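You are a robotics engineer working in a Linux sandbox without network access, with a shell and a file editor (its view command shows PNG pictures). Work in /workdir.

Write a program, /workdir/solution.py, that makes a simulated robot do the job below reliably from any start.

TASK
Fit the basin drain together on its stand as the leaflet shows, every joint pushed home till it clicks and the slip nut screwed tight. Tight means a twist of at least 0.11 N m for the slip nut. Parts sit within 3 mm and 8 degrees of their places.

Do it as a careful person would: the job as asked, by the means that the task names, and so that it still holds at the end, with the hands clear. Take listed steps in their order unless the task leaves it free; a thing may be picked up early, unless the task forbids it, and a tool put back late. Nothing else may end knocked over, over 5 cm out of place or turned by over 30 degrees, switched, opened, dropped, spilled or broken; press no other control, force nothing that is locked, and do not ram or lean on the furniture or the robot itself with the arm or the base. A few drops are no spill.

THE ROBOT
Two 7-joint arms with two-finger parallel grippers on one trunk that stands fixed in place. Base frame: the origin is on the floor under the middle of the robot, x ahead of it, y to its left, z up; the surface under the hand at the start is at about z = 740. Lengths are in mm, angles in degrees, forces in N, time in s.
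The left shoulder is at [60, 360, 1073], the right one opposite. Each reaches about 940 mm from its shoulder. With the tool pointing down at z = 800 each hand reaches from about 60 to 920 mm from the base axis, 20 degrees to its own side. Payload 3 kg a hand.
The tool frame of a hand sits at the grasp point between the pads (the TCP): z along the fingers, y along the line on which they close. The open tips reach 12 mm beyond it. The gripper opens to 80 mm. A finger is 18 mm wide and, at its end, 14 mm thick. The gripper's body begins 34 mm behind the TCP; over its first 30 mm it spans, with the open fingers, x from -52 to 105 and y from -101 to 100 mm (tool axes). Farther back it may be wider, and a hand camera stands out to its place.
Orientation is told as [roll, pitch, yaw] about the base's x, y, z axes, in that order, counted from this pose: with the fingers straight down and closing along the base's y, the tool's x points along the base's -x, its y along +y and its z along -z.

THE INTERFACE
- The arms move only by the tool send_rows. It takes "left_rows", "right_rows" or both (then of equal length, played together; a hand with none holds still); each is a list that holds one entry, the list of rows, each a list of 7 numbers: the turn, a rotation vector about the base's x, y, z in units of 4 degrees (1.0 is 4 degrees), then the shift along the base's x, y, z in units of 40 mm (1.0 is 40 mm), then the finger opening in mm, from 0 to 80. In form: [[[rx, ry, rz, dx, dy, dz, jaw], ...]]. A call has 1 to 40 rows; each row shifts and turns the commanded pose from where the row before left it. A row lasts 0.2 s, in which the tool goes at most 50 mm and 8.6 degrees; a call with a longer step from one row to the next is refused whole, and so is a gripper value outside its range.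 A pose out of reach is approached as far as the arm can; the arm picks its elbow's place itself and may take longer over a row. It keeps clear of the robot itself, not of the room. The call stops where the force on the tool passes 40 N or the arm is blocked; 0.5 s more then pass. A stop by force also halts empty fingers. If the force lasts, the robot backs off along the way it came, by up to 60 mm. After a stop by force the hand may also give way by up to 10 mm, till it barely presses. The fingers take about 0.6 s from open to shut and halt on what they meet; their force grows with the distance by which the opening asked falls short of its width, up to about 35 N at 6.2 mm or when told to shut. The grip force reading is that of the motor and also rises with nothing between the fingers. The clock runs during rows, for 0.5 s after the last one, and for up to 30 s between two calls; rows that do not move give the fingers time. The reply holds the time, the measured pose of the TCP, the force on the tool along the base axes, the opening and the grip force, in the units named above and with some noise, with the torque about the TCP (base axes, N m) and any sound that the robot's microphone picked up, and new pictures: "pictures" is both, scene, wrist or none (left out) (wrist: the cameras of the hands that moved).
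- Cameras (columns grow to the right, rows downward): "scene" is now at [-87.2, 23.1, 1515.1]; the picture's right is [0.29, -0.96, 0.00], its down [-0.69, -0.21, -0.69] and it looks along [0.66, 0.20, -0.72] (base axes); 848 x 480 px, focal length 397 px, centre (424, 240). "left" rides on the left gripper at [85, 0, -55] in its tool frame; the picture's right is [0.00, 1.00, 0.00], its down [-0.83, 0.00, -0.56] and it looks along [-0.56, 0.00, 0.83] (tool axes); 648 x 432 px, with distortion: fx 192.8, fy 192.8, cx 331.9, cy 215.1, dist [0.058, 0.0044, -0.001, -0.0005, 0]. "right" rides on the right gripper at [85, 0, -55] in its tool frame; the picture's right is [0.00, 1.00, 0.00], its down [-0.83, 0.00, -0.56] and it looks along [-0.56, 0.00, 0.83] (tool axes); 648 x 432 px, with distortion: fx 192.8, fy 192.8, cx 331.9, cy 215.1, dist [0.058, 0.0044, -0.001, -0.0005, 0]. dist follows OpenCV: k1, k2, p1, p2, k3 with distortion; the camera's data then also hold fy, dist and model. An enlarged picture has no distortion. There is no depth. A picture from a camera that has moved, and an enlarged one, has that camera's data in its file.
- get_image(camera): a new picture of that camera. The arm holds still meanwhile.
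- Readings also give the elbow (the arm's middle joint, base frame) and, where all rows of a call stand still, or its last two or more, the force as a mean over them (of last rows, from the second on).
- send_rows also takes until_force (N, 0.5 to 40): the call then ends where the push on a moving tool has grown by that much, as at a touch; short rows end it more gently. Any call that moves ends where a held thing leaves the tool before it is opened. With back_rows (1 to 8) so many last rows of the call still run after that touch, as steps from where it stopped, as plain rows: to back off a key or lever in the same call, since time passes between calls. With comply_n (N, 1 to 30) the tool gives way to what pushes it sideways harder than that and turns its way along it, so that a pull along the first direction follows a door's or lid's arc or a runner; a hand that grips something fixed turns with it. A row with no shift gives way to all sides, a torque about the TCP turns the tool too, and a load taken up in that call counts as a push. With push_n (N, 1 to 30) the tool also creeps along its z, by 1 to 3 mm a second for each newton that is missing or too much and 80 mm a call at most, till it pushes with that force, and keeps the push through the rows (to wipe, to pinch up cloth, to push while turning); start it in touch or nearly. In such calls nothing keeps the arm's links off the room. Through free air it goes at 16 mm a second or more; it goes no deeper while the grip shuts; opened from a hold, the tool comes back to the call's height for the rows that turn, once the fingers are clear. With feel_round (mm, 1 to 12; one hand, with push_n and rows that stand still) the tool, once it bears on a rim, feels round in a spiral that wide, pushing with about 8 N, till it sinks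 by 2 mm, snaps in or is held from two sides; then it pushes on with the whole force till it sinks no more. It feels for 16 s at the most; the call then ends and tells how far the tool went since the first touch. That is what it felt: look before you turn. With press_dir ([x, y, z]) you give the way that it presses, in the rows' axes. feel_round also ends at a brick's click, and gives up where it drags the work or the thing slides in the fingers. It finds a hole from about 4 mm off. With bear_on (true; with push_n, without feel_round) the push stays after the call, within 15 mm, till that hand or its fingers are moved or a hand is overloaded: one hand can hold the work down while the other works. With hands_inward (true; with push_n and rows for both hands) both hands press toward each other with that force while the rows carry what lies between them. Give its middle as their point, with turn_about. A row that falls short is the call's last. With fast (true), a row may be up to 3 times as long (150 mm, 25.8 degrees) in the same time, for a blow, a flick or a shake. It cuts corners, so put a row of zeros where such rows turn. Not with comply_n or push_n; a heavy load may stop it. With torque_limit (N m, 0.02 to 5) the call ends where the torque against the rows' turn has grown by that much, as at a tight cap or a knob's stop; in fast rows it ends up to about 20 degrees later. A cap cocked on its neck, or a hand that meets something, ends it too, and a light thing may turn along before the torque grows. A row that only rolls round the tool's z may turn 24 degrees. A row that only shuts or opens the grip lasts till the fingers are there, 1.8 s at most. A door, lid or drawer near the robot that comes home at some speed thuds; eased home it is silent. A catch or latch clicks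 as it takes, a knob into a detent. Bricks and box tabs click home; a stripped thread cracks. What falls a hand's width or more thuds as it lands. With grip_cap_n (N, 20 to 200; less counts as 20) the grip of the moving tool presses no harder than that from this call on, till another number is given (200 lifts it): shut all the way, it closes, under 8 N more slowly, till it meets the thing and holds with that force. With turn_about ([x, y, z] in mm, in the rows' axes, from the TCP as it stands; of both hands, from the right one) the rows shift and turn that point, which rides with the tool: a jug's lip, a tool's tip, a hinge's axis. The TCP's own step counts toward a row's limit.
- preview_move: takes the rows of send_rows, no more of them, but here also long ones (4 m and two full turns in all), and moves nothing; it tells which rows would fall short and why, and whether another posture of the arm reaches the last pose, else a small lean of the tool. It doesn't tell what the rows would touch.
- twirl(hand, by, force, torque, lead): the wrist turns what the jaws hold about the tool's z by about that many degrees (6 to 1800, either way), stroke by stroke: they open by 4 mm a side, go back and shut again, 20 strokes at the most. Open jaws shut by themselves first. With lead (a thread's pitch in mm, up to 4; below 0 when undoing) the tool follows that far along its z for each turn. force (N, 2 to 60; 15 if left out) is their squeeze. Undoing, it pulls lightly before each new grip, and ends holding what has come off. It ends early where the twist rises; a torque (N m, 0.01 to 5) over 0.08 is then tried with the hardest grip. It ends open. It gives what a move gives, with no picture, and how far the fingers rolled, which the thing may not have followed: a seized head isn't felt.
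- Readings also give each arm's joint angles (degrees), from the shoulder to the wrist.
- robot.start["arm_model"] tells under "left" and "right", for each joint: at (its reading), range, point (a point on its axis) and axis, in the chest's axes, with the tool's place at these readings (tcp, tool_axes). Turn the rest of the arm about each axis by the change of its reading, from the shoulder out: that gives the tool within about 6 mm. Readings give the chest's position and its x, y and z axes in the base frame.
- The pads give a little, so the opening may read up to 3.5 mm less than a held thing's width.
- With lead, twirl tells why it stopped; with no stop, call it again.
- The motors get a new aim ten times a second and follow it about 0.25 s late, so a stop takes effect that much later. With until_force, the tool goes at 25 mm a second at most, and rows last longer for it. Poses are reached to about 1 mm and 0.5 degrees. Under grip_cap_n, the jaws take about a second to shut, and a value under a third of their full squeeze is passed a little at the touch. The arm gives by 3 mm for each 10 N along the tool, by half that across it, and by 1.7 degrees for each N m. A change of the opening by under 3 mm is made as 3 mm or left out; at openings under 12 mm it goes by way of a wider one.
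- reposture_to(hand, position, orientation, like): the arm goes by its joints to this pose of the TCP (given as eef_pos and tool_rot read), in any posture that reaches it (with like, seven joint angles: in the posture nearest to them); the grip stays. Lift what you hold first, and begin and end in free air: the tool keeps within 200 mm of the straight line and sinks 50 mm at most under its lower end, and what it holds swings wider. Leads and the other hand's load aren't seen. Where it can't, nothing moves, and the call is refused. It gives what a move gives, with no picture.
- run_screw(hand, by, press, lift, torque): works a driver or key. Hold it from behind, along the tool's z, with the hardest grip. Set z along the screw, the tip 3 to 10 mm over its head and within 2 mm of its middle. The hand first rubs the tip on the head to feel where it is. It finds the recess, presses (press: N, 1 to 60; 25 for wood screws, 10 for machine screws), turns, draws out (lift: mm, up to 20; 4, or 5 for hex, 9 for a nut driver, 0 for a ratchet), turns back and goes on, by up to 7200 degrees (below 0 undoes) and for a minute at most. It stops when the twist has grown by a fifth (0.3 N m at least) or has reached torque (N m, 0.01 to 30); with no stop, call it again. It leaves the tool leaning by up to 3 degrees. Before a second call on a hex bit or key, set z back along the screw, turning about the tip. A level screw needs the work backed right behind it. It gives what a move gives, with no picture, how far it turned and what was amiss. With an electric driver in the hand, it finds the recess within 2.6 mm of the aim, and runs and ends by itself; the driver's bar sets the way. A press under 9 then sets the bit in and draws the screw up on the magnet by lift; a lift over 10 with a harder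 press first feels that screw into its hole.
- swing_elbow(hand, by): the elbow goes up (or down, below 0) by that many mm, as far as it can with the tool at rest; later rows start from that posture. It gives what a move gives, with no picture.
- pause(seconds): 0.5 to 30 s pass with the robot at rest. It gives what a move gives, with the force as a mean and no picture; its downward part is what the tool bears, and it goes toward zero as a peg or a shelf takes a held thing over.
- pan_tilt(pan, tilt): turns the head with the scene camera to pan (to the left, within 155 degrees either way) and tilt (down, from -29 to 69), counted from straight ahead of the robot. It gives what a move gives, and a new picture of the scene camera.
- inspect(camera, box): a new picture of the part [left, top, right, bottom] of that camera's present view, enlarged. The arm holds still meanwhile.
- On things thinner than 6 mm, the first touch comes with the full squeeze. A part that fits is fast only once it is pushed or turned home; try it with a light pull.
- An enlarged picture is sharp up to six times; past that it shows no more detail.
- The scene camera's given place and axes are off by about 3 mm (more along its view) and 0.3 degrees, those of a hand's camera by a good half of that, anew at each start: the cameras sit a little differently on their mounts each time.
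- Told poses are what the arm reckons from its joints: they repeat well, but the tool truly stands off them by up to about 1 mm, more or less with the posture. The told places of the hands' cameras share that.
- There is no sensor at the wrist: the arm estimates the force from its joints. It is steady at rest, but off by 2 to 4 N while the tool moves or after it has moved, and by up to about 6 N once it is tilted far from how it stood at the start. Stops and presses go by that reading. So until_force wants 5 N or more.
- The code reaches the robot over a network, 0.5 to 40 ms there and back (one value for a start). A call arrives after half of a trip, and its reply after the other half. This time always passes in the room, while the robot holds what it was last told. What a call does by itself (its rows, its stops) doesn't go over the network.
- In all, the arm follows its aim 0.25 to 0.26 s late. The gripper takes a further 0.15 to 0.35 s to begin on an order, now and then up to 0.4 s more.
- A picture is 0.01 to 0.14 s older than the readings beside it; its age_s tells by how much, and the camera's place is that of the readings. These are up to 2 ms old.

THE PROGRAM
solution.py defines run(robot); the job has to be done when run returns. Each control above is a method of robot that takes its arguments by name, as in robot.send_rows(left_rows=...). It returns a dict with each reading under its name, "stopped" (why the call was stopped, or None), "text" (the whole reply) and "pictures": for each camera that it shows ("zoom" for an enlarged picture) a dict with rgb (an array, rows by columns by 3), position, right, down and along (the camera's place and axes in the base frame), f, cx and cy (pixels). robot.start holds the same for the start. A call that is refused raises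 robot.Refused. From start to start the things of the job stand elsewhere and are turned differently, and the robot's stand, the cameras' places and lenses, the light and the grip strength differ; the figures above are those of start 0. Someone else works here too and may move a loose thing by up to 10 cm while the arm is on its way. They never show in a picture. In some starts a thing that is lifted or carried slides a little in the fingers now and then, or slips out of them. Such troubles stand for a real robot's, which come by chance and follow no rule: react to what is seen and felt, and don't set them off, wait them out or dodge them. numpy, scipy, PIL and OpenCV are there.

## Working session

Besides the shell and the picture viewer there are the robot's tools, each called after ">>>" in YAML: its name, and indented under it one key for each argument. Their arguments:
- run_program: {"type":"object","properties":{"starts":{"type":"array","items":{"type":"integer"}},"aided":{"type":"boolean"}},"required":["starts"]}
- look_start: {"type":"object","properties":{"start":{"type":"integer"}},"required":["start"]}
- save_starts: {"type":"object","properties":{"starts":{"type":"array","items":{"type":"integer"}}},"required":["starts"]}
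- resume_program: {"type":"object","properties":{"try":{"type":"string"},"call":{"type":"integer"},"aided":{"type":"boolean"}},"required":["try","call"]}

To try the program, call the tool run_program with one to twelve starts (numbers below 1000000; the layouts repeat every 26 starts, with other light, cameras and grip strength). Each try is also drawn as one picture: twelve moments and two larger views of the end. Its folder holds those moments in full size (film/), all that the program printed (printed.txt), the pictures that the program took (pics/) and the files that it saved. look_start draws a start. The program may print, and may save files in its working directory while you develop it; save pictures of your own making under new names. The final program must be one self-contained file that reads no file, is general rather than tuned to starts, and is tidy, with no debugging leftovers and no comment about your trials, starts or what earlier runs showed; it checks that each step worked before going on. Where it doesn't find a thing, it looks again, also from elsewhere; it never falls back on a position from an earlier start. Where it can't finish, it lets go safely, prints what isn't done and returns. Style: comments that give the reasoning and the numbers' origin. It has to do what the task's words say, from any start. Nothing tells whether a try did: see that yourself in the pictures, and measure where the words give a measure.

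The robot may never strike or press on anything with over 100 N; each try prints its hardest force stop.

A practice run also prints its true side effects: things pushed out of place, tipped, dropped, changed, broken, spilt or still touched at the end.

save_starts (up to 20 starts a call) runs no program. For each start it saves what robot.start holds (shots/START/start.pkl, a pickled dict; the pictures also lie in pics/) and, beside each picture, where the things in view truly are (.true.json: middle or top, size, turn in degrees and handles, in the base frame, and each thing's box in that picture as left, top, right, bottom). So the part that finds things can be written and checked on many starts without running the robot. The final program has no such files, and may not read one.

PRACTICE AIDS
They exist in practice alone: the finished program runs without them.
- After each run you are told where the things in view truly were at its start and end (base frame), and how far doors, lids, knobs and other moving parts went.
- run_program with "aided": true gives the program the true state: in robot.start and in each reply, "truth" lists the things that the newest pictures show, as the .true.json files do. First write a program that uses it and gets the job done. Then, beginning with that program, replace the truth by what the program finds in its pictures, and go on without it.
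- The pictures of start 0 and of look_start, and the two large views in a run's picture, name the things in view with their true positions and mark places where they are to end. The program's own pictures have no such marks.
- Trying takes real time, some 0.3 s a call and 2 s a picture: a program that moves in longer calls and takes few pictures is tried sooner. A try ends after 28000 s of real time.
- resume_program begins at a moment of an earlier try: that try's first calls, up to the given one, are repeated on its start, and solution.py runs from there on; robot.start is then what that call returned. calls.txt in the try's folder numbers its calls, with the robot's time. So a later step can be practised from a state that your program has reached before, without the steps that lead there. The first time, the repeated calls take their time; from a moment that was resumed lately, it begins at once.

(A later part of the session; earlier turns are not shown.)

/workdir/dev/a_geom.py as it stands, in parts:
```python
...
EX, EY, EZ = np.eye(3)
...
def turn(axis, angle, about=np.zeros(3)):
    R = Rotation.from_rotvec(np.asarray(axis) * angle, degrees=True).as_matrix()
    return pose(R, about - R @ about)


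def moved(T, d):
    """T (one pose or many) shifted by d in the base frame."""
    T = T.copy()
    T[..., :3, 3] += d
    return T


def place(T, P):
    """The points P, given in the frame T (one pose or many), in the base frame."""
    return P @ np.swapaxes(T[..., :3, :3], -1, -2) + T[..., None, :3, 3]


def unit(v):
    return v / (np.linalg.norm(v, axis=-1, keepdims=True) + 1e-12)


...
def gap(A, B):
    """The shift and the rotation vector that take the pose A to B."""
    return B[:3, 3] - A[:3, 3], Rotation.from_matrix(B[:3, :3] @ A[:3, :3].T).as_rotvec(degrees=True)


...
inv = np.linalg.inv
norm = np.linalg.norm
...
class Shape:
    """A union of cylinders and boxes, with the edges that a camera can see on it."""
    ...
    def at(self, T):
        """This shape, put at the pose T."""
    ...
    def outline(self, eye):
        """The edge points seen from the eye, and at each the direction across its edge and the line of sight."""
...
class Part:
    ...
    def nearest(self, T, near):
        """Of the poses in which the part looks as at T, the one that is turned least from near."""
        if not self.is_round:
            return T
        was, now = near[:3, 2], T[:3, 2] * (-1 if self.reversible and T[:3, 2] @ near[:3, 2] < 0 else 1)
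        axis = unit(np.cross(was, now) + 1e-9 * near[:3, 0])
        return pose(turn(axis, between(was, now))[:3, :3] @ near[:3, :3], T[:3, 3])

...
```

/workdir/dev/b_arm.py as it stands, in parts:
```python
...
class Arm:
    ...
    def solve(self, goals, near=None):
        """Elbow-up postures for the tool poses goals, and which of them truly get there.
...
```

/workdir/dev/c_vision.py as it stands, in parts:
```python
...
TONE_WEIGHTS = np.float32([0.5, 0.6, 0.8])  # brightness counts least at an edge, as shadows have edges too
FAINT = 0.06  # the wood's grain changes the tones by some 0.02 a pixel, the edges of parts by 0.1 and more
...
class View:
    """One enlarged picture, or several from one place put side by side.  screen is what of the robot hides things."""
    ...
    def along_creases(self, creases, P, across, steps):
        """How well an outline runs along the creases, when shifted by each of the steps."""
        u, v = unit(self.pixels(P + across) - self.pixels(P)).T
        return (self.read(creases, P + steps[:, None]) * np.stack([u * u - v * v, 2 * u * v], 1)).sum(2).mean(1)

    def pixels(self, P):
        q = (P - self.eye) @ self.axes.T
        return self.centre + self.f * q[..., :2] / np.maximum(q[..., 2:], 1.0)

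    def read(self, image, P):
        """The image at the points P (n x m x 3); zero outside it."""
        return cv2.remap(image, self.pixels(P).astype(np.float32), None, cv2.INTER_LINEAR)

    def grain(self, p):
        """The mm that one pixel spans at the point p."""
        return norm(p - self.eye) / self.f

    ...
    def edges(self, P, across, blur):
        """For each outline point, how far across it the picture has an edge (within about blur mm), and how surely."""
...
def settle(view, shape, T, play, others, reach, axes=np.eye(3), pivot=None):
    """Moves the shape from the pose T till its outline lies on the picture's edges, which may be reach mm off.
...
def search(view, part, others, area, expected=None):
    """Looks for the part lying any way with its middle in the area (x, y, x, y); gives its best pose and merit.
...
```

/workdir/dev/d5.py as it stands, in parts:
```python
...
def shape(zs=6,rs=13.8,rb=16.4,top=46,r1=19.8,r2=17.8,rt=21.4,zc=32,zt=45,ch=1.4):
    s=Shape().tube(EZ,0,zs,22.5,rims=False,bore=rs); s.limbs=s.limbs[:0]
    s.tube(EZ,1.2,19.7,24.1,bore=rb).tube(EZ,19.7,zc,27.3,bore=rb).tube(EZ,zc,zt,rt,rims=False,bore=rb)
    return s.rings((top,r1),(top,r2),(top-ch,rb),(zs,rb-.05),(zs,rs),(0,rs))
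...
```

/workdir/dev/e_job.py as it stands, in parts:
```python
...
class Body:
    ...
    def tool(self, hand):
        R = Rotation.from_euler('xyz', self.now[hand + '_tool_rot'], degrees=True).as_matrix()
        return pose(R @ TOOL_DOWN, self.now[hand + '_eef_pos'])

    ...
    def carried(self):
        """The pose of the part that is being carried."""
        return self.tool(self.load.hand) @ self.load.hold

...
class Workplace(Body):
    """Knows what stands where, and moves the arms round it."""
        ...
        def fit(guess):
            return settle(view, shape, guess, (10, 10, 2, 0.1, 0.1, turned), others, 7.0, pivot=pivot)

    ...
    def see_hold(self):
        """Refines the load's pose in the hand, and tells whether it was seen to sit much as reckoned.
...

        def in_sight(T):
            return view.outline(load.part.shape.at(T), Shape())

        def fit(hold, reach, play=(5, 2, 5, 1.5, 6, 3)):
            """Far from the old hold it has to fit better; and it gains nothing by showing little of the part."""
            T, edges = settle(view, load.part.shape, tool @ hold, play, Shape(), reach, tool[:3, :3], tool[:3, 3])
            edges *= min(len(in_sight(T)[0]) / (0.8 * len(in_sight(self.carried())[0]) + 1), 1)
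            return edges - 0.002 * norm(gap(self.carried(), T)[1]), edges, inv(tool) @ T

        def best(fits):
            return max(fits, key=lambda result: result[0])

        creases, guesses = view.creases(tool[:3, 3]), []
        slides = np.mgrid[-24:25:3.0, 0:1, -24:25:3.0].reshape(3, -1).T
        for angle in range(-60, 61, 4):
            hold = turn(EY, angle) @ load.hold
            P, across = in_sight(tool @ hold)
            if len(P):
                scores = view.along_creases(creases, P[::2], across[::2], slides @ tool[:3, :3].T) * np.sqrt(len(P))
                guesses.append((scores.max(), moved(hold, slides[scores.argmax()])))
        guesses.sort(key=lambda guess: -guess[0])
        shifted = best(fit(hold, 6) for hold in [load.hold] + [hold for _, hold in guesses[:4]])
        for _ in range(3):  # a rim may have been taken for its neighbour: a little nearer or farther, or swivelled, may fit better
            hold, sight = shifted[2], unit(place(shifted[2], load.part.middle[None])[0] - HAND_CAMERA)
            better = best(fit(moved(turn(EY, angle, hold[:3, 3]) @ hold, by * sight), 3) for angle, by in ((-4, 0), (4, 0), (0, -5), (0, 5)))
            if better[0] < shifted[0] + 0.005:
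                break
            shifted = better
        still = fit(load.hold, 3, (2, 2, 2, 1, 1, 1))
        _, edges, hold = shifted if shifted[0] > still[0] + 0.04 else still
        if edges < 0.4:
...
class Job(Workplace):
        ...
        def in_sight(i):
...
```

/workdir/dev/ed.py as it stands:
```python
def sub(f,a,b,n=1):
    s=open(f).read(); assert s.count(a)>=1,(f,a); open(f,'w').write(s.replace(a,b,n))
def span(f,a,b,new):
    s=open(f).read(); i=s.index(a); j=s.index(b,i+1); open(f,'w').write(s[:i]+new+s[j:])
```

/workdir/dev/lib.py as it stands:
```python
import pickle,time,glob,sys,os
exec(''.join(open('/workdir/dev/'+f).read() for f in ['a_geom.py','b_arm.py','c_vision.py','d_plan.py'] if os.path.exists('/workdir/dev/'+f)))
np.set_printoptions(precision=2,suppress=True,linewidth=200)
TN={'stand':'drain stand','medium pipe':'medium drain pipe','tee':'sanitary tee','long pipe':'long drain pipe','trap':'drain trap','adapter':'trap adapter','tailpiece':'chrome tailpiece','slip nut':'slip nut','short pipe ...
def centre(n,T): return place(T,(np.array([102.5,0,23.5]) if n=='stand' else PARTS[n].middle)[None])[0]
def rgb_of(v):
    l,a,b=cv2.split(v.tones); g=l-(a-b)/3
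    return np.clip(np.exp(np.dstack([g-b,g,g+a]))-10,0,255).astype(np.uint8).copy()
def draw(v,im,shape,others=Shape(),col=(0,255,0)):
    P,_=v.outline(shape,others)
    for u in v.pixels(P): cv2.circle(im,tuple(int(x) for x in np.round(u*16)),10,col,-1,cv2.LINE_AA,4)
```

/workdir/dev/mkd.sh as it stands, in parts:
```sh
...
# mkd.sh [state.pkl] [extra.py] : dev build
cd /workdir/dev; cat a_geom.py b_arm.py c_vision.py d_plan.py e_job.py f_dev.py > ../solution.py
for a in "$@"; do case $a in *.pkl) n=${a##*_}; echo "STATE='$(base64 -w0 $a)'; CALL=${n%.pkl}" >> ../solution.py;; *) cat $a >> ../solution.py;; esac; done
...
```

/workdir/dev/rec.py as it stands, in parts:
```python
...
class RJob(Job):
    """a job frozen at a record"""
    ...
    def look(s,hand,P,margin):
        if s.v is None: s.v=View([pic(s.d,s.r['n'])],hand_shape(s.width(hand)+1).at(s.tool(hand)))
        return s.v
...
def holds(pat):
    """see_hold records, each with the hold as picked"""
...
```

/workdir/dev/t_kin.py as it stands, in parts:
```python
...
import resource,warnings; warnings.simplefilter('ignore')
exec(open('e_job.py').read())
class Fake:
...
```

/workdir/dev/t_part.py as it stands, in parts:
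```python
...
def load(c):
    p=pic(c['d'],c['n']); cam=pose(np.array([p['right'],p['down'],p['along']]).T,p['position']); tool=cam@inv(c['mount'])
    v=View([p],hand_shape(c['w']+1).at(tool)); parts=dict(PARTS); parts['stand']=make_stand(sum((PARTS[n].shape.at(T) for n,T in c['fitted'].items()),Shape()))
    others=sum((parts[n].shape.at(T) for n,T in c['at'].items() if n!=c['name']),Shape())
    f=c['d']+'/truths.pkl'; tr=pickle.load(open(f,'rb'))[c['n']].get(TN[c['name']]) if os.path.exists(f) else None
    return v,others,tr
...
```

```bash
cd /workdir/runs; for r in 029* 030* 031*; do grep -H "^hold" $r/log.txt; done | sed 's/\/log.txt:hold//' | python3 -c "
import sys,re,numpy as np
for l in sys.stdin:
    m=re.search(r'moved \[(.*?)\] \[(.*?)\]',l); a=np.array(m[1].split(),float); b=np.array(m[2].split(),float)
    if np.linalg.norm(a)>3.5 or np.linalg.norm(b)>3: print(re.sub(r'\s+',' ',re.sub(r'\] \[[^\]]*\] err','] err',l))[:120])
" | grep -v 031_start120 | cut -c1-125
```

```text
029_start10 medium pipe v021 0.85 0.85 0.51 0.85 0.85 0.67 moved [-0.3 0.9 -3.1] [-0. -7. -0.3] err[ 1.1 -2.1 1.1] 
029_start10 long pipe v117 0.76 0.76 0.71 0.85 0.77 0.84 moved [ 9.5 1.1 10.4] [-0.3 18.9 -0.6] err[-1.6 -0.4 26.6] 
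029_start12 short pipe v375 0.81 0.81 0.81 0.81 0.81 0.45 moved [ 2.1 -0.2 -4.2] [ 0.1 -1.3 -0.3] err[ 0.2 -0.5 3.8] 
029_start14 medium pipe v020 0.83 0.83 0.83 0.77 0.83 0.66 moved [-0.2 0.1 -0.8] [ 0.1 -3.3 0.3] err[-1.6 -1. 2.1] 
029_start14 tee v081 0.61 0.75 0.76 0.75 0.48 0.38 moved [-3.4 0.7 11.3] [-0.3 9.5 -0.7] err[-182.4 -279.3 66.3] 
029_start14 long pipe v125 0.78 0.78 0.56 0.81 0.83 0.59 moved [1.2 5.4 2.5] [-3.2 2.7 -3.2] err[-4. -5.2 -2.5] 
029_start14 long pipe v148 0.68 0.65 0.64 0.60 0.72 0.72 moved [ 0. 1.9 -1.3] [-2.2 -1.2 -1.8] err[-6.7 4. -7.5] 
029_start14 long pipe v169 0.63 0.60 0.80 0.60 0.69 0.71 moved [-10.9 -2. -14.1] [ -1.9 -22.9 4.6] err[-8.3 2.1 14.6] 
029_start19 long pipe v087 0.74 0.74 0.80 0.73 0.76 0.72 moved [-1.3 1.2 7.4] [-0.3 6.8 -1.1] err[ 1. -1.3 -7.7] 
029_start22 trap v139 0.36 0.37 0.52 0.51 0.53 0.33 moved [-2.3 -0.5 0.2] [-2.3 19.4 -0.9] err[-0.5 0.9 -1.7] 
029_start22 trap v142 0.71 0.71 0.71 0.71 0.71 0.44 moved [ 3.3 -0.7 -3. ] [-2.8 -2. -1.2] err[-2. 0.2 1.7] 
029_start22 trap v157 0.46 0.78 0.51 0.62 0.37 0.78 moved [ 4.3 -0.4 -7.9] [ 3.7 -2.2 2.3] err[0.7 2.1 1.8] 
029_start5 adapter v195 0.67 0.68 0.63 0.56 0.63 0.62 moved [ 1.7 -0.7 1.7] [0.4 3.5 0.4] err[ 159. -141. 148.1] 
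029_start6 trap v161 0.29 0.31 0.78 0.68 0.79 0.78 moved [-0. -0.3 -1.8] [ 6.1 -20.5 0.9] err[ 0.9 -2.3 2.4] 
029_start6 adapter v227 0.75 0.76 0.52 0.72 0.62 0.56 moved [ 1.3 -2.5 3.1] [1.6 5.9 1.6] err[ 2.6 0.2 -2.6] 
029_start68 medium pipe v015 0.73 0.73 0.72 0.79 0.72 0.56 moved [-0.6 -2.1 3.9] [0.8 6.1 2.9] err[-2.8 0.7 -3.2] 
029_start68 medium pipe v346 0.78 0.79 0.73 0.53 0.71 0.70 moved [0.2 2.4 0.3] [-1.4 0.4 -3.5] err[-0.8 -5.1 -3.3] 
029_start68 medium pipe v419 0.55 0.54 0.56 0.63 0.57 0.54 moved [-4.9 -1.2 -5.1] [ 0.5 -8. 2.9] err[ 0.7 -6. -0. ] 
029_start7 medium pipe v015 0.51 0.69 0.70 0.58 0.60 0.43 moved [-5.6 2.6 0.2] [ 0.2 -0.4 0.8] err[2.8 4.8 2. ] 
029_start7 medium pipe v022 0.76 0.75 0.69 0.84 0.51 0.87 moved [ 6.3 0.6 -1.7] [0.2 0.2 0.8] err[ 3.5 -2.5 1.3] 
029_start7 tee v051 0.54 0.55 0.59 0.56 0.44 0.55 moved [-10.7 -1.2 7.9] [-0.3 0.8 1.3] err[-3.6 10.4 -5.8] 
029_start7 tee v074 0.53 0.71 0.71 0.72 0.70 0.67 moved [ 0.6 2.9 -2.4] [ 0.9 -0.7 -1. ] err[2.4 1. 1.6] 
029_start7 adapter v214 0.72 0.72 0.58 0.59 0.63 0.73 moved [3.3 0.3 3.1] [-0.2 6.2 -0.2] err[ 3.3 -1. -1.3] 
029_start7 tailpiece v279 0.37 0.69 0.46 0.54 0.54 0.46 moved [ 0.8 4.7 -1.5] [ 0.2 0.3 -0. ] err[-7.6 -1.8 41.1] 
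029_start7 slip nut v302 0.91 0.91 0.29 0.36 0.31 0.33 moved [-0.4 3.8 -1.6] [ 0.1 -0. -0. ] err[ 4.9 -6.3 41.2] 
029_start7 cap v497 0.76 0.72 0.66 0.65 0.56 0.41 moved [-0.8 3.4 -0.3] [-0.3 -1.4 0. ] err[ 4.7 -6.8 40.3] 
029_start8 tee v043 0.71 0.71 0.29 0.38 0.52 0.45 moved [1.1 0.1 2.4] [0.1 4.2 0.4] err[-0.9 0.8 39.4] 
029_start8 tee v048 0.73 0.73 0.31 0.33 0.48 0.33 moved [ 0.1 -0.3 -1.8] [ 0.3 -3.3 0.1] err[-165.2 -430.2 70.2] 
029_start8 long pipe v091 0.55 0.74 0.75 0.67 0.67 0.75 moved [-6.3 -1.6 0.3] [-0.3 -0.1 -0.9] err[3.4 6.5 1.7] 
029_start8 long pipe v104 0.75 0.75 0.66 0.81 0.47 0.48 moved [ 5.2 0.1 -1.5] [-0.1 -0.5 -0.3] err[1. 0.9 1.9] 
029_start8 adapter v191 0.68 0.71 0.56 0.58 0.50 0.58 moved [ 2.1 -3.6 1.9] [1.4 5.3 1.5] err[-1.4 5.2 39.7] 
030_start10 medium pipe v025 0.81 best 0.85 n10 moved [-2.5 -0.7 1.7] [-0.1 -3.2 0.1] err[-0.4 1. 2.4] 
030_start10 long pipe v130 0.15 best 0.75 n10 moved [-25.7 0.4 32.5] [-0.6 -0.4 0.6] err[ 2.7 2.4 -1.8] 
030_start10 trap v197 0.63 best 0.84 n14 moved [ 0.9 0.4 -6.8] [ 4.3 -2.7 0.1] err[1.7 1.2 0.1] 
030_start17 medium pipe v014 0.39 best 0.79 n10 moved [-0.2 -0.5 20.9] [ 0.3 -0.1 0. ] err[ 0.3 0.6 -0.4] 
030_start17 trap v157 0.68 best 0.69 n10 moved [-0.3 0.5 1.1] [-3.1 -0.7 -0.7] err[-2.2 -1.2 -0.4] 
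030_start19 trap v163 0.44 best 0.61 n18 moved [-3.1 0.8 -4.7] [ 0.4 7.1 -7.8] err[15. -5.8 0.1] 
030_start19 trap v179 0.39 best 0.76 n14 moved [ 3.6 0.2 -6.3] [ 5.8 -6.2 1.5] err[-1.1 -1. 1.4] 
030_start2 short pipe v435 0.23 best 0.82 n14 moved [-19. -5.7 15.9] [ 0.7 13.3 -1.4] err[-3.8 0.3 7.2] 
030_start3 medium pipe v037 0.37 best 0.84 n10 moved [10.2 -0.2 6.1] [ 0.5 -2.1 -0.8] err[-1.1 -0.5 -1. ] 
030_start4 tee v069 0.46 best 0.82 n10 moved [-1.6 -0.8 7.3] [ 0.3 -7.8 0. ] err[-275. -305.7 37.7] 
030_start4 tee v091 0.74 best 0.76 n10 moved [-2.5 0.8 2.9] [-0.5 -3.9 -0.3] err[-275.7 -317.8 68.6] 
030_start53 trap v202 0.45 best 0.80 n10 moved [ 4.5 0.3 -9.6] [ 4.1 -5. 2.5] err[ 0.3 -1.3 1.9] 
030_start53 trap v217 0.60 best 0.75 n10 moved [ 0.8 -0.2 -0.7] [-0.9 -6.7 -1.1] err[-1.9 -0.4 1.4] 
030_start68 trap v203 0.80 best 0.81 n10 moved [-0.7 -0. 1. ] [-2.8 -1.2 -0.8] err[ -0.5 -20.5 1.5] 
030_start68 tailpiece v265 0.54 best 0.59 n14 moved [-4.9 -1.4 1. ] [ 0.7 -5.2 -0.4] err[ 4.2 0.8 41.5] 
030_start68 tailpiece v269 0.69 best 0.82 n14 moved [ 5.1 1.4 -1.6] [-0.6 3.9 0.3] err[ -46. -568.5 176.6] 
030_start9 medium pipe v021 0.42 best 0.81 n10 moved [-11.4 0.5 38.8] [-0.1 -0.2 -0. ] err[-0.1 -0.5 -0.8] 
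031_start105 medium pipe v019 0.88 best 0.88 n10 moved [-0.2 1.3 4.2] [-0. -0.1 0.2] err[ 0.4 -2. -0.3] 
031_start105 trap v192 0.50 best 0.77 n10 moved [ 2.9 -0.2 -5.7] [ 4.3 -2.5 1.8] err[ 0.9 -0.5 -0.7] 
031_start105 cap v458 0.88 best 0.88 n10 moved [ 0.6 -0.1 3.8] [ 0. -0.7 0. ] err[-0.8 0.1 -1.4] 
031_start116 trap v150 0.46 best 0.83 n10 moved [ 4.6 -0. -8.6] [ 4.3 -2.5 1.9] err[-0.9 1.2 1.9] 
031_start116 trap v163 0.51 best 0.79 n10 moved [ 0.4 -0.6 -1. ] [-1.3 -9. 0.3] err[-2. 0.1 1.7] 
031_start116 trap v204 0.31 best 0.72 n10 moved [8.3 0. 2.1] [ -6.1 -28.3 -0.4] err[-0.1 -1.9 2.9] 
031_start116 trap v209 0.19 best 0.73 n10 moved [ 1. 0.2 -0.8] [ -3.3 -20.7 -3. ] err[-1.6 -2.7 1.5] 
031_start119 trap v158 0.62 best 0.85 n10 moved [ 0.8 -2. -4.7] [ 4.1 -1.2 1.3] err[ 2.2 1.9 -1. ] 
031_start121 trap v143 0.75 best 0.79 n10 moved [ 2.6 -0.2 -4.5] [ 3.6 -1.6 1.7] err[ 0.1 -1. -0.9] 
031_start121 adapter v185 0.72 best 0.72 n14 moved [ 0.6 2.9 -2. ] [ 0.1 0.2 -0. ] err[-1.7 3.3 1.4] 
031_start122 long pipe v087 0.69 best 0.83 n10 moved [-0.1 -0.3 2.6] [-0. -3.8 0.5] err[-2.5 -0.2 0.4] 
031_start124 medium pipe v015 0.87 best 0.87 n10 moved [ 3. -2.1 -3.9] [-0.5 0.6 0.5] err[-1.7 -2.2 5.7] 
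031_start125 tee v054 0.58 best 0.80 n10 moved [ 0. -0.2 4.8] [-0.3 -6.7 0.1] err[ 2.1 -0.3 2.9] 
031_start125 long pipe v113 0.80 best 0.82 n10 moved [-0.8 -0.1 2.8] [ 0.1 -3.5 -0.3] err[ 3. -0.3 -2.9] 
031_start127 medium pipe v023 0.85 best 0.86 n10 moved [-5.2 0.4 -0.2] [-0. 0. -0.3] err[ 0.7 3.1 -0.4] 
031_start128 trap v196 0.70 best 0.80 n10 moved [ 1.7 0.7 -3.7] [ 3.9 -2.5 1.1] err[-115.5 -43.5 36.5] 
031_start128 trap v245 0.41 best 0.75 n10 moved [-0.2 -0.1 0.1] [-1.1 6.4 -1.1] err[ 4.3 1.6 -3.1] 
```

```bash
cd /workdir/dev; cat > h1.py <<'EOF'
from rec import *
def rgb_of(v):
    l,a,b=cv2.split(v.tones); g=l-(a-b)/3
    return np.clip(np.exp(np.dstack([g-b,g,g+a]))-10,0,255).astype(np.uint8).copy()
def draw(j,hold):
    v=j.look(j.load.hand,None,0); im=rgb_of(v); T=j.tool(j.load.hand)@hold
    P,ac=v.outline(j.load.part.shape.at(T),Shape()); off,sure=v.edges(P,ac,0.6)
    for u,s in zip(v.pixels(P),sure): cv2.circle(im,tuple(int(x) for x in np.round(u*16)),20,(0,int(255*s),int(255*(1-s))),-1,cv2.LINE_AA,4)
    cv2.putText(im,'%.2f'%sure.mean(),(5,20),0,0.7,(255,255,0),2)
    return im
ims=[]
for d,r,h,f in holds('031_start120'):
    if r['n'] in (297,300):
        j=RJob(d,r); tool=j.tool('left'); v=j.look('left',None,0); print(v.size,v.grain(tool[:3,3]))
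        T,e=settle(v,j.load.part.shape,tool@h,(2,2,2,1,1,1),Shape(),3,tool[:3,:3],tool[:3,3])
        ims.append(draw(j,inv(tool)@T)); j.see_hold(); ims.append(draw(j,j.load.hold))
w=min(i.shape[1] for i in ims); hh=min(i.shape[0] for i in ims)
c=[i[:hh,w//2-160:w//2+160] for i in ims]
cv2.imwrite('m.png',np.hstack(c))
EOF
python3 h1.py
```

```text
[648 436] 0.3042119030902598
[648 436] 0.28548686705323856
```

View /workdir/dev/m.png

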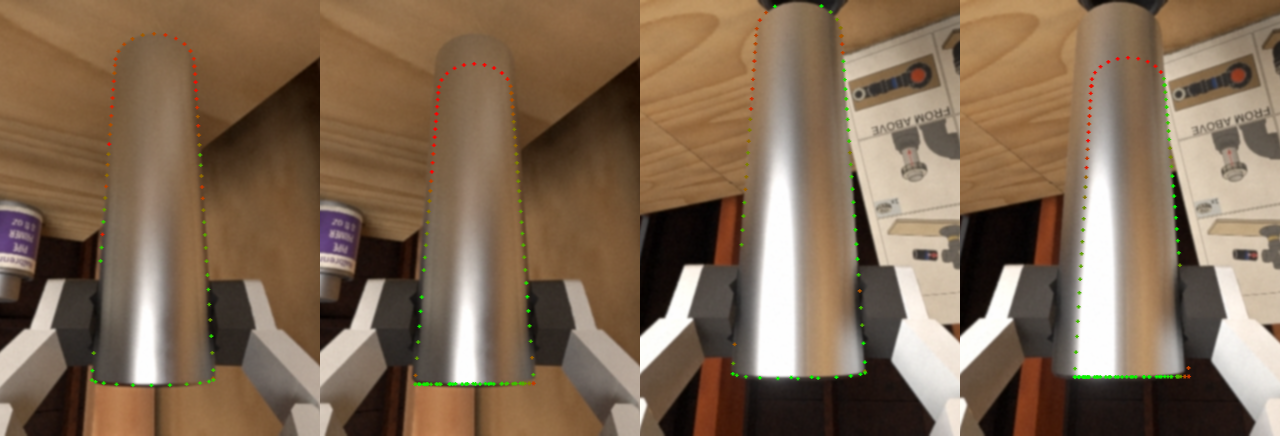

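```bash
cd /workdir/dev; sed -n 1,30p a_geom.py; sed -n 60,125p a_geom.py; cat b_arm.py | sed -n 1,50p
```

```text
"""Fit the basin drain together on its stand, in the order of the leaflet.

Lengths are in mm, angles in degrees, forces in N.  A pose is a 4 x 4 matrix in the base frame.
"""
import contextlib
import functools

import cv2
import numpy as np
from scipy.spatial.distance import cdist
from scipy.spatial.transform import Rotation

EX, EY, EZ = np.eye(3)
BENCH_Z = 740.0
TOOL_DOWN = np.diag([-1.0, 1.0, -1.0])  # the tool's axes at roll = pitch = yaw = 0


# ------------------------------------------------------------------------------------------ poses

def pose(R=np.eye(3), p=(0.0, 0.0, 0.0)):
    T = np.eye(4)
    T[:3, :3], T[:3, 3] = R, p
    return T


def shift(p):
    return pose(p=p)


def turn(axis, angle, about=np.zeros(3)):

def gap(A, B):
    """The shift and the rotation vector that take the pose A to B."""
    return B[:3, 3] - A[:3, 3], Rotation.from_matrix(B[:3, :3] @ A[:3, :3].T).as_rotvec(degrees=True)


def heading(v):
    return float(np.degrees(np.arctan2(v[1], v[0])))


inv = np.linalg.inv
norm = np.linalg.norm


# ----------------------------------------------------------------------------------------- shapes

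class Shape:
    """A union of cylinders and boxes, with the edges that a camera can see on it."""

    def __init__(self):
        self.rods = np.zeros((0, 9))   # middle, axis, half length, radius, bore
        self.boxes = []                # pose, half sizes
        self.edges = np.zeros((0, 6))  # a point on a sharp edge, the edge's direction
        self.limbs = np.zeros((0, 7))  # a point on the axis of a round stretch, that axis, radius

    def ring(self, middle, axis, radius):
        t = np.linspace(0, 2 * np.pi, int(max(10, 1.5 * radius)), endpoint=False)
        u, v = square_to(axis)
        out = np.outer(np.cos(t), u) + np.outer(np.sin(t), v)
        self.edges = np.vstack([self.edges, np.hstack([middle + radius * out, np.cross(axis, out)])])
        return self

    def lines(self, *corners, shut=True):
        corners = np.array(corners, float)
        for a, b in zip(corners, np.roll(corners, -1, 0) if shut else corners[1:]):
            n = int(norm(b - a) / 6)
            points = a + np.outer((np.arange(n) + 0.5) / n, b - a)
            self.edges = np.vstack([self.edges, np.hstack([points, np.tile(unit(b - a), (n, 1))])])
        return self

    def rings(self, *levels):
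        """Rings round the z axis, each given as (z, radius)."""
        for z, radius in levels:
            self.ring(z * EZ, EZ, radius)
        return self

    def tube(self, axis, start, end, radius, at=(0.0, 0.0, 0.0), rims=True, bore=0.0):
        """A cylinder along axis through the point at; one can see through its bore."""
        at = np.array(at, float)
        self.rods = np.vstack([self.rods, [*(at + axis * (start + end) / 2), *axis, (end - start) / 2, radius, bore]])
        n = max(1, int((end - start) / 4))
        for s in start + (end - start) * (np.arange(n) + 0.5) / n:
            self.limbs = np.vstack([self.limbs, [*(at + axis * s), *axis, radius]])
        for s in (start, end) if rims else ():
            self.ring(at + axis * s, axis, radius)
        return self

    def bend(self, middle, u, v, sweep, angle, radius):
        """A pipe on an arc of radius sweep that starts at middle + sweep * u and turns toward v."""
        def station(t):
            return middle + sweep * (np.cos(t) * u + np.sin(t) * v), np.cos(t) * v - np.sin(t) * u

        for t in np.radians(np.arange(7.5, angle, 15.0)):  # thinner, so as not to hide the true outline
            p, a = station(t)
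            self.rods = np.vstack([self.rods, [*p, *a, 0.14 * sweep, radius - 0.5, 0]])
        for t in np.radians(np.arange(3.0, angle, 6.0)):


# ------------------------------------------------------------------------------------------- arms

HAND_CAMERA = np.array([85.0, 0, -55])  # in the tool frame


def hand_balls(opening):
    """The hand as balls (x, y, z, radius) in the tool frame.

    The sizes come from pictures of one hand taken by the other.  The radii include the room wanted:
    about 1.5 mm at the fingers and 4 mm elsewhere.
    """
    w = opening / 2
    pads = [(x, s * (w + y), z, r) for s in (-1, 1)
            for x, y, z, r in [(x, 7.5, z, 8.0) for x in (-3, 3) for z in (0, 7)] + [(-7, 7.5, 11, 3.5), (7, 7.5, 11, 3.5)]]
    pads += [(x, s * (w + 1.5), 12.5, 1.5) for s in (-1, 1) for x in (-6, 0, 6)]  # their sharp inner edges
    links = [(x, s * (w + y), z, 9.0) for s in (-1, 1) for x in (-3, 3) for y, z in ((14, -11), (20, -20), (20, -30))]
    palm = [(x, y, -40, 10.0) for x in (-12, 0, 12) for y in np.linspace(-96, 96, 17)]
    body = [(0, y, z, 25.0) for y in np.linspace(-84, 84, 7) for z in (-62, -92)]
    camera = [(92, 0, -66, 26.0), (68, 0, -78, 13.0), (46, 0, -86, 13.0)]
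    back = [(-41, y, z, 15.0) for y in (-5, 5) for z in (-54, -71)]
    wrist = [(0, 0, z, 52.0) for z in range(-140, -280, -32)] + [(0, y, -132, 32.0) for y in (-64, 64)]
    return np.array(pads + links + palm + body + camera + back + wrist, float)


def hand_shape(opening):
    """What of the hand stands in its camera's way, in the tool frame."""
    w = opening / 2
    shape = Shape().box([-19, -103, -60], [19, 103, -32.5])
    for s in (-1, 1):
        shape.box([-10.5, min(s * w, s * (w + 16.5)), -6.5], [10.5, max(s * w, s * (w + 16.5)), 14.5])
        shape.box([-12, min(s * (w + 7), s * (w + 28)), -34], [12, max(s * (w + 7), s * (w + 28)), -5])
    return shape


class Arm:
    """The kinematics of one arm, from robot.start['arm_model'].  Everything works on many postures at once."""

    def __init__(self, model, chest):
        self.zero = np.radians(model['at'])
        self.limits = np.array(model['range'], float)
        self.limits += [5, -5]
        self.limits[3, 0] = 36  # the elbow is stretched at 27 degrees, and the arm feels little there
        self.axes = unit(np.array(model['axis'], float)) @ chest[:3, :3].T
        self.points = place(chest, np.array(model['point'], float))
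        self.tool = chest @ pose(Rotation.from_matrix(np.array(model['tool_axes']).T).as_matrix(), model['tcp'])
        self.skew = np.array([np.cross(a, -np.eye(3)) for a in self.axes])
        self.whim = np.zeros((3, 3))  # a cost on the tool's axes, changed so as not to fail the same way again
```

```bash
cd /workdir/dev; cat > h2.py <<'EOF'
# see_hold variants against each other; reference = the hold recorded at the next look, where the part kept still
from rec import *
import sys
half=int(sys.argv[1]); mode=sys.argv[2]; only=sys.argv[3] if len(sys.argv)>3 else ''
def shares(view,P):
    uv=view.pixels(P)*view.grain(P.mean(0))
    return 1/np.exp(-cdist(uv,uv,'sqeuclidean')/4.5).sum(1)
def settle(view, shape, T, play, others, reach, axes=np.eye(3), pivot=None):
    pivot = T[:3, 3] if pivot is None else pivot
    stiff, x, found = 1 / np.array(play, float) ** 2, np.zeros(6), T
    fine = max(0.6, 1.1 * view.grain(pivot))
    for blur in [*np.geomspace(max(reach / 2, fine), fine, 9), fine, fine, fine]:
        P, across = view.outline(shape.at(found), others)
        if len(P) < 25:
            return T, 0.0
        off, sure = view.edges(P, across, blur)
        J = np.hstack([across @ axes, np.radians(np.cross(P - pivot - axes @ x[:3], across) @ axes)])
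        weighted = J.T * sure * (shares(view,P) if mode=='both' else 1) / (1.5 * blur) ** 2
        x += np.linalg.solve(weighted @ J + np.diag(stiff), 1.3 * weighted @ off - stiff * x)
        found = moved(turn(axes @ x[3:], 1, pivot) @ T, axes @ x[:3])
    return found, float(np.average(sure,weights=shares(view,P) if mode!='old' else None))
Workplace.see_hold.__globals__['settle']=settle
rng=np.random.default_rng(0); rows=[]; bad=[]
for i,(d,r,h,f) in enumerate([x for x in holds('03[01]*') if only in x[1]['load'][1]]):
    pert=[(turn(EY,a*rng.choice([-1,1])),unit(rng.normal(size=3)*[1,0,1])*s) for a,s in((0,0),(4,4),(15,12))]
    if i%2!=half or (only!='tail' and i%6>1): continue
    j=RJob(d,r); L=j.load
    if only=='tail': ref=h
    else: ref=L.hold; 
    if only!='tail':
        j.see_hold(); ref=L.hold
    res=[]
    for R,s in pert:
        L.hold=moved(R@ref,s); j.see_hold()
        a,b=gap(ref,L.part.nearest(L.hold,ref)); tip=place(L.part.nearest(L.hold,ref),L.part.skin)-place(ref,L.part.skin)
        res.append(norm(tip*[1,0,1],axis=1).max())
    rows.append(res)
    if res[0]>4 or max(res)>6: bad.append('%s/%d:%s'%(d.split('start')[1],r['n'],'/'.join('%.0f'%x for x in res)))
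rows=np.array(rows); print(mode,len(rows),'median',np.median(rows,0).round(1),'>4mm',(rows>4).mean(0).round(2),' '.join(bad)[:900])
EOF
export OMP_NUM_THREADS=1; for m in old score both; do python3 h2.py 0 $m tail & python3 h2.py 1 $m tail; wait; done
```

```text
old 38 median [1.9 2.4 2.4] >4mm [0.21 0.32 0.37] 4/359:3/4/24 68/265:10/10/10 68/271:1/2/27 120/300:3/5/26 120/319:4/27/27 120/353:4/27/26 120/381:4/9/25 120/410:8/8/17 120/415:6/6/33 120/450:5/6/27 120/483:5/5/29 120/520:6/6/6 120/527:1/5/10 121/235:2/3/21
old 38 median [2.  2.4 2.8] >4mm [0.24 0.37 0.42] 11/237:1/1/27 120/297:13/13/13 120/303:4/5/26 120/337:4/25/26 120/365:4/5/25 120/406:7/8/24 120/413:7/30/30 120/434:6/6/14 120/465:4/5/28 120/499:4/5/20 121/232:2/4/29 121/238:2/3/23 124/196:2/2/25 129/243:2/52/2
score 38 median [1.9 2.4 2.4] >4mm [0.16 0.29 0.32] 68/271:1/2/27 120/300:3/6/22 120/319:4/24/22 120/353:4/5/12 120/381:4/9/21 120/410:8/8/17 120/415:6/6/33 120/450:6/6/6 120/483:5/5/15 120/527:1/5/10 121/235:2/3/29
score 38 median [2.  2.4 2.8] >4mm [0.18 0.37 0.45] 11/237:1/1/27 120/297:2/13/13 120/303:4/5/21 120/337:4/25/21 120/365:4/5/5 120/406:2/7/23 120/413:7/7/30 120/434:6/6/14 120/465:4/5/27 120/499:4/5/20 121/232:2/4/29 121/238:2/3/28 124/196:2/2/25 129/243:2/10/6
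both 38 median [1.8 2.2 2.3] >4mm [0.11 0.29 0.37] 3/235:1/2/19 68/271:1/2/27 120/300:3/22/21 120/319:4/24/27 120/353:4/5/11 120/381:4/9/22 120/410:8/8/17 120/415:6/6/34 120/450:6/6/7 120/483:6/6/15 120/520:2/6/6 120/527:1/5/11 121/235:2/4/29
both 38 median [1.9 2.6 2.7] >4mm [0.13 0.37 0.45] 11/237:1/1/28 2/278:5/4/5 120/297:2/13/13 120/303:4/5/22 120/337:4/25/21 120/406:2/7/26 120/413:7/8/31 120/434:6/6/14 120/465:6/6/30 120/499:6/6/21 121/232:2/4/29 121/238:2/4/26 124/189:2/7/2 124/196:2/2/28 129/243:2/10/2
```

```bash
cd /workdir/dev; python3 - <<'EOF'
s=open('h2.py').read()
s=s.replace("Workplace.see_hold.__globals__","""W=int(os.environ.get('W',0))
def edges(self, P, across, blur):
    step = self.grain(P.mean(0))
    s = step * np.arange(-(n := int(2.5 * blur / step) + 4+W//3), n + 1)
    line = P[:, None] + s[:, None] * across[:, None]
    along = 1.5 * step * np.cross(across, unit(P - self.eye))[:, None]
    tones = sum(self.read(self.tones, line + k * along) for k in (-1, 0, 1)) / 3
    slope = norm((tones[:, 2:] - tones[:, :-2]) * TONE_WEIGHTS, axis=2)
    if W: slope=cv2.morphologyEx(slope,cv2.MORPH_TOPHAT,np.ones((1,W),np.uint8))
    F=float(os.environ.get('F',FAINT))
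    before, peak, after = slope[:, :-2], slope[:, 1:-1], slope[:, 2:]
    where = s[2:-2] + step * np.clip(0.5 * (after - before) / np.maximum(2 * peak - before - after, 1e-6), -0.5, 0.5)
    weight = (peak > before) * (peak >= after) * peak ** 2 / (peak ** 2 + F ** 2) * np.exp(-0.5 * (where / blur) ** 2)
    return (weight * where).sum(1) / (weight.sum(1) + 1e-9), weight.max(1)
View.edges=edges
Workplace.see_hold.__globals__""")
s=s.replace("holds('03[01]*') if only in x[1]['load'][1]]","holds('0[23][019]*') if only in x[1]['load'][1] and not(x[0][-3:]=='120' and x[1]['n']>330)]")
open('h2.py','w').write(s)
EOF
export OMP_NUM_THREADS=1; for c in "old 0 0.06" "score 0 0.06" "score 9 0.04" "both 9 0.04" "both 7 0.03"; do set -- $c; echo "== $c"; W=$2 F=$3 python3 h2.py 0 $1 tail & W=$2 F=$3 python3 h2.py 1 $1 tail; wait; done
```

```text
== old 0 0.06
old 36 median [1.8 2.  2. ] >4mm [0.06 0.14 0.22] 11/231:1/1/28 68/265:10/10/10 120/300:3/24/24 120/319:4/26/26 121/235:2/3/22 124/193:2/17/27 129/246:1/6/20
old 36 median [1.9 2.4 2.2] >4mm [0.06 0.28 0.28] 7/285:2/2/27 2/278:3/5/18 4/364:4/6/5 120/297:13/13/13 120/303:4/5/25 121/232:2/4/20 121/238:2/3/28 124/196:2/6/25 129/243:2/52/52 129/249:1/2/21
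== score 0 0.06
score 36 median [1.6 2.  2. ] >4mm [0.03 0.11 0.22] 11/231:1/1/24 68/265:1/9/10 120/300:3/5/24 120/319:4/25/24 121/235:2/3/22 124/193:2/13/28 129/246:1/2/20
score 36 median [1.9 2.4 2.1] >4mm [0.03 0.25 0.25] 7/285:2/2/27 2/278:3/5/18 4/364:4/6/5 120/297:2/13/13 120/303:4/5/24 121/232:2/4/20 121/238:2/3/28 124/196:2/2/25 129/243:2/10/52
== score 9 0.04
score 36 median [1.6 2.  1.9] >4mm [0.03 0.11 0.17] 11/231:1/1/17 68/265:1/8/10 120/319:4/5/4 121/235:2/4/20 124/193:2/9/27
score 36 median [1.9 2.3 2.1] >4mm [0.03 0.22 0.19] 7/285:2/2/27 2/278:3/5/12 120/303:4/5/26 121/232:2/4/7 124/196:2/2/25 129/243:2/10/52
== both 9 0.04
both 36 median [1.6 1.9 1.9] >4mm [0.03 0.11 0.11] 120/300:3/5/6 120/319:4/6/4 124/193:2/5/31
both 36 median [1.8 2.2 1.9] >4mm [0.03 0.17 0.22] 7/285:2/2/26 2/278:3/5/12 119/230:1/6/1 120/303:4/5/25 121/232:2/4/6 121/238:2/3/23 124/196:2/2/25 129/243:2/10/52
== both 7 0.03
both 36 median [1.6 1.9 1.9] >4mm [0.03 0.08 0.11] 120/319:4/6/5 124/193:2/5/30
both 36 median [1.8 2.3 2.1] >4mm [0.06 0.19 0.19] 7/285:2/2/26 2/278:5/5/12 119/230:1/6/1 120/303:4/5/25 121/232:2/4/6 121/238:2/3/23 124/196:2/2/24 129/243:2/10/2
```

```bash
cd /workdir/dev; cat > e1.py <<'EOF'
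from ed import *
f='e_job.py'
span(f,"        def fit(hold, reach, play=(5, 2, 5, 1.5, 6, 3)):","        def best(fits):",'''        def fit(hold, reach, play=(5, 2, 5, 1.5, 6, 3)):
            """Far from the old hold it has to fit better; and it gains nothing by showing little of the part."""
            T, edges = settle(view, load.part.shape, tool @ hold, play, Shape(), reach, tool[:3, :3], tool[:3, 3])
            edges *= min(len(in_sight(T)[0]) / (0.8 * len(in_sight(self.carried())[0]) + 1), 1)
            hold = inv(tool) @ T
            if load.part.is_round and norm(place(inv(hold), PADS[None])[0, :2]) > 13:  # the pads would miss its axis
                edges = 0.0
            across = place(hold @ inv(load.hold), PADS[None])[0, 1]
            return edges - 0.002 * norm(gap(load.hold, hold)[1]) - float(os.environ.get('Y',0.02)) * abs(across), edges, hold

''')
sub('b_arm.py',"HAND_CAMERA = np.array([85.0, 0, -55])  # in the tool frame","HAND_CAMERA, PADS = np.array([85.0, 0, -55]), 4 * EZ  # in the tool frame: the camera, and the middle between the pads")
EOF
python3 e1.py; export OMP_NUM_THREADS=1; for c in "score 0 0.06" "both 0 0.06" "both 9 0.04"; do set -- $c; echo "== $c"; W=$2 F=$3 python3 h2.py 0 $1 tail & W=$2 F=$3 python3 h2.py 1 $1 tail; wait; done
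```

```text
== score 0 0.06
score 36 median [1.6 2.  2. ] >4mm [0.03 0.11 0.22] 11/231:1/1/24 68/265:1/9/10 120/300:3/5/6 120/319:4/5/5 121/235:2/3/20 124/193:2/13/19 129/246:1/2/20
score 36 median [1.9 2.4 2.1] >4mm [0.03 0.28 0.22] 7/285:2/2/7 2/278:3/5/18 4/364:4/6/7 120/297:2/13/13 120/303:4/5/37 121/232:2/4/20 124/196:2/2/15 129/243:2/10/35
== both 0 0.06
both 36 median [1.6 1.9 2. ] >4mm [0.   0.14 0.22] 3/235:1/2/19 68/265:1/9/10 120/300:3/5/17 121/235:2/4/20 124/193:2/17/27 129/246:1/2/21
both 36 median [1.8 2.3 2.5] >4mm [0.03 0.19 0.25] 7/285:2/2/33 2/278:5/5/17 4/364:3/5/7 119/230:1/6/1 120/297:2/7/5 120/303:4/5/37 121/232:2/4/20 124/196:2/2/24 129/243:2/10/35 129/249:1/2/15
== both 9 0.04
both 36 median [1.6 1.9 1.9] >4mm [0.03 0.11 0.14] 11/231:1/1/15 120/300:3/5/6 120/319:4/6/4 124/193:2/5/31
both 36 median [1.8 2.2 1.9] >4mm [0.03 0.17 0.22] 7/285:2/2/33 2/278:3/5/12 119/230:1/6/1 120/303:4/5/37 121/232:2/4/6 129/243:2/10/13
```

```bash
cd /workdir/dev; cat > h3.py <<'EOF'
exec(open('h2.py').read().split("rng=np.random")[0])
exec(open('h1.py').read().split("ims=[]")[0].replace("from rec import *",""))
want={('7',285),('120',303),('124',193),('129',243),('2',278),('11',231)}
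rng=np.random.default_rng(0); ims=[]
for i,(d,r,h,f) in enumerate([x for x in holds('0[23][019]*') if 'tail' in x[1]['load'][1] and not(x[0][-3:]=='120' and x[1]['n']>330)]):
    pert=[(turn(EY,a*rng.choice([-1,1])),unit(rng.normal(size=3)*[1,0,1])*s) for a,s in((0,0),(4,4),(15,12))]
    if (d.split('start')[1],r['n']) in want:
        j=RJob(d,r); L=j.load; j.see_hold(); L.hold=h; j.see_hold(); a=draw(j,L.hold)
        R,s=pert[2]; L.hold=moved(R@h,s); j.see_hold(); b=draw(j,L.hold)
        w=a.shape[1]; ims.append(np.hstack([cv2.resize(i[:,w//2-130:w//2+130],(210,350)) for i in(a,b)]))
cv2.imwrite('m.png',np.vstack([np.hstack(ims[:3]),np.hstack(ims[3:6])]))
EOF
W=9 F=0.04 python3 h3.py 0 both tail
```

```text
(no output)
```

View /workdir/dev/m.png

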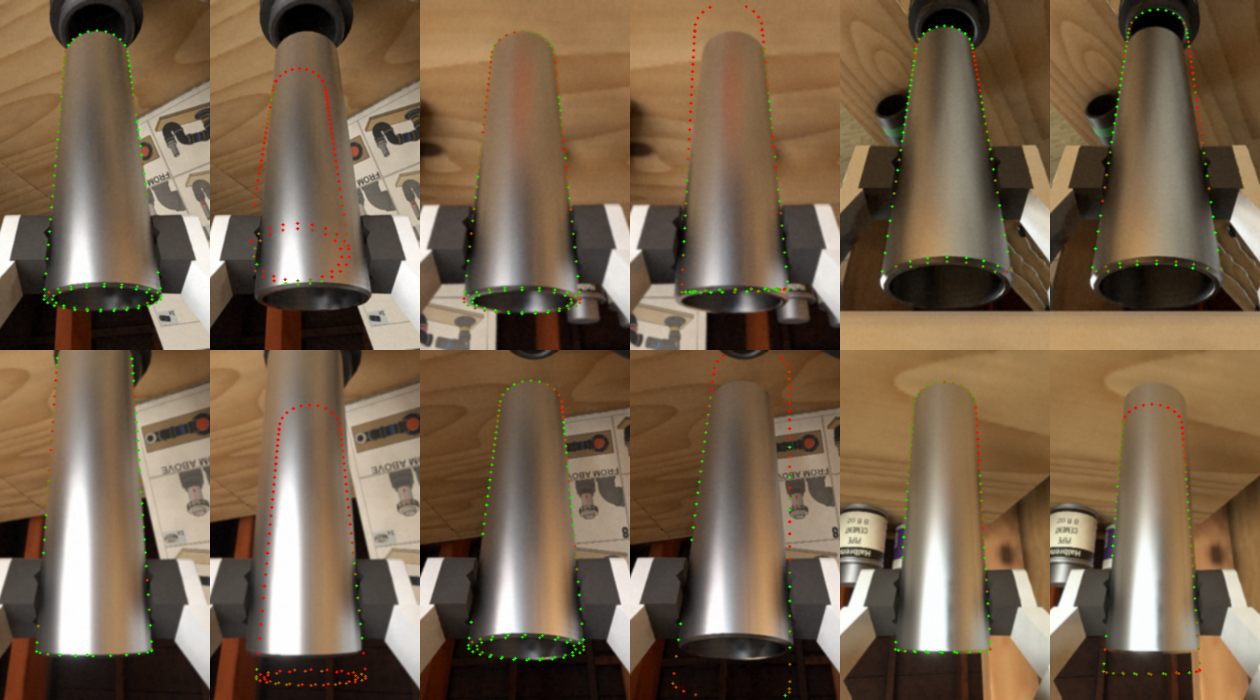

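```bash
cd /workdir/dev; grep -n "def moved" -A8 a_geom.py; grep -n "def place" -A5 a_geom.py; cat > e1.py <<'EOF'
from ed import *
f='e_job.py'
span(f,"        def in_sight(T):\n            return view.outline(load.part","        for _ in range(3):  # a rim may",'''        def in_sight(hold):
            return view.outline(load.part.shape.at(tool @ hold), Shape())

        def on_pads(holds):
            """The pads' corners are 13 mm from their middle; the tee and the trap can't slide far."""
            pads = place(inv(holds), PADS[None])[..., 0, :]
            return norm(pads[..., :2], axis=-1) < 13 if load.part.is_round else norm(pads - place(inv(load.hold), PADS[None]), axis=-1) < 30

        def fit(hold, reach, play=(5, 2, 5, 1.5, 6, 3)):
            """Far from the old hold it has to fit better; and it gains nothing by showing little of the part."""
            T, edges = settle(view, load.part.shape, tool @ hold, play, Shape(), reach, tool[:3, :3], tool[:3, 3])
            hold = inv(tool) @ T
            edges *= on_pads(hold).all() * min(len(in_sight(hold)[0]) / (0.8 * len(in_sight(load.hold)[0]) + 1), 1)
            across = place(hold @ inv(load.hold), PADS[None])[0, 1]
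            return edges - 0.002 * norm(gap(load.hold, hold)[1]) - 0.02 * abs(across), edges, hold

        def best(fits):
            return max(fits, key=lambda result: result[0])

        creases, guesses = view.creases(tool[:3, 3]), []
        grid = np.mgrid[-45:46:3.0, 0:1, -45:46:3.0].reshape(3, -1).T
        for angle in range(-60, 61, 4):
            hold = turn(EY, angle, PADS) @ load.hold
            P, across = in_sight(hold)
            slides = grid[on_pads(moved(np.tile(hold, (len(grid), 1, 1)), grid))]
            if len(P):
                thinned = np.diff(np.floor(np.cumsum(view.shares(P)) / float(os.environ.get('TH',2))), prepend=-1) > 0
                scores = view.along_creases(creases, P[thinned], across[thinned], slides @ tool[:3, :3].T) * np.sqrt(thinned.sum())
                guesses.append((scores.max(), moved(hold, slides[scores.argmax()])))
        guesses.sort(key=lambda guess: -guess[0])
        shifted = best(fit(hold, 6) for hold in [load.hold] + [hold for _, hold in guesses[:int(os.environ.get('N',4))]])
''')
sub('c_vision.py','''    def edges(self, P, across, blur):''','''    def shares(self, P):
        """What each outline point counts for: they lie 4 mm apart, but those of a rim that is seen edge on fall together."""
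        uv = self.pixels(P) * self.grain(P.mean(0))
        return 1 / np.exp(-cdist(uv, uv, 'sqeuclidean') / 4.5).sum(1)

    def edges(self, P, across, blur):''')
EOF
python3 e1.py; export OMP_NUM_THREADS=1; for c in "score 0 0.06 2 4" "score 0 0.06 1 8" "both 9 0.04 1 8"; do set -- $c; echo "== $c"; export W=$2 F=$3 TH=$4 N=$5; python3 h2.py 0 $1 tail & python3 h2.py 1 $1 tail; wait; done
```

```text
35:def moved(T, d):
36-    """T (one pose or many) shifted by d in the base frame."""
37-    T = T.copy()
38-    T[..., :3, 3] += d
39-    return T
40-
41-
42-def place(T, P):
43-    """The points P, given in the frame T (one pose or many), in the base frame."""
42:def place(T, P):
43-    """The points P, given in the frame T (one pose or many), in the base frame."""
44-    return P @ np.swapaxes(T[..., :3, :3], -1, -2) + T[..., None, :3, 3]
45-
46-
47-def unit(v):
== score 0 0.06 2 4
score 36 median [1.6 2.  2. ] >4mm [0.03 0.08 0.14] 68/265:1/9/10 120/300:3/5/6 120/319:4/5/5 124/193:2/2/7
score 36 median [1.9 2.4 2.1] >4mm [0.03 0.28 0.17] 2/278:3/5/18 120/297:2/13/13 120/303:4/5/37 121/232:2/4/20 129/243:2/10/11
== score 0 0.06 1 8
score 36 median [1.6 2.  2. ] >4mm [0.03 0.08 0.14] 3/235:1/2/22 68/265:1/9/10 120/300:3/5/6 120/319:4/5/5 124/193:2/2/7
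score 36 median [1.9 2.4 2.1] >4mm [0.03 0.28 0.17] 120/297:2/13/13 120/303:4/5/5 121/232:2/4/20 129/243:2/10/11
== both 9 0.04 1 8
both 36 median [1.8 2.2 2. ] >4mm [0.03 0.22 0.14] 119/230:1/6/1 120/303:4/5/6 129/243:2/10/11
both 36 median [1.6 1.9 1.9] >4mm [0.03 0.06 0.06] 120/300:3/5/6 120/319:4/6/4
```

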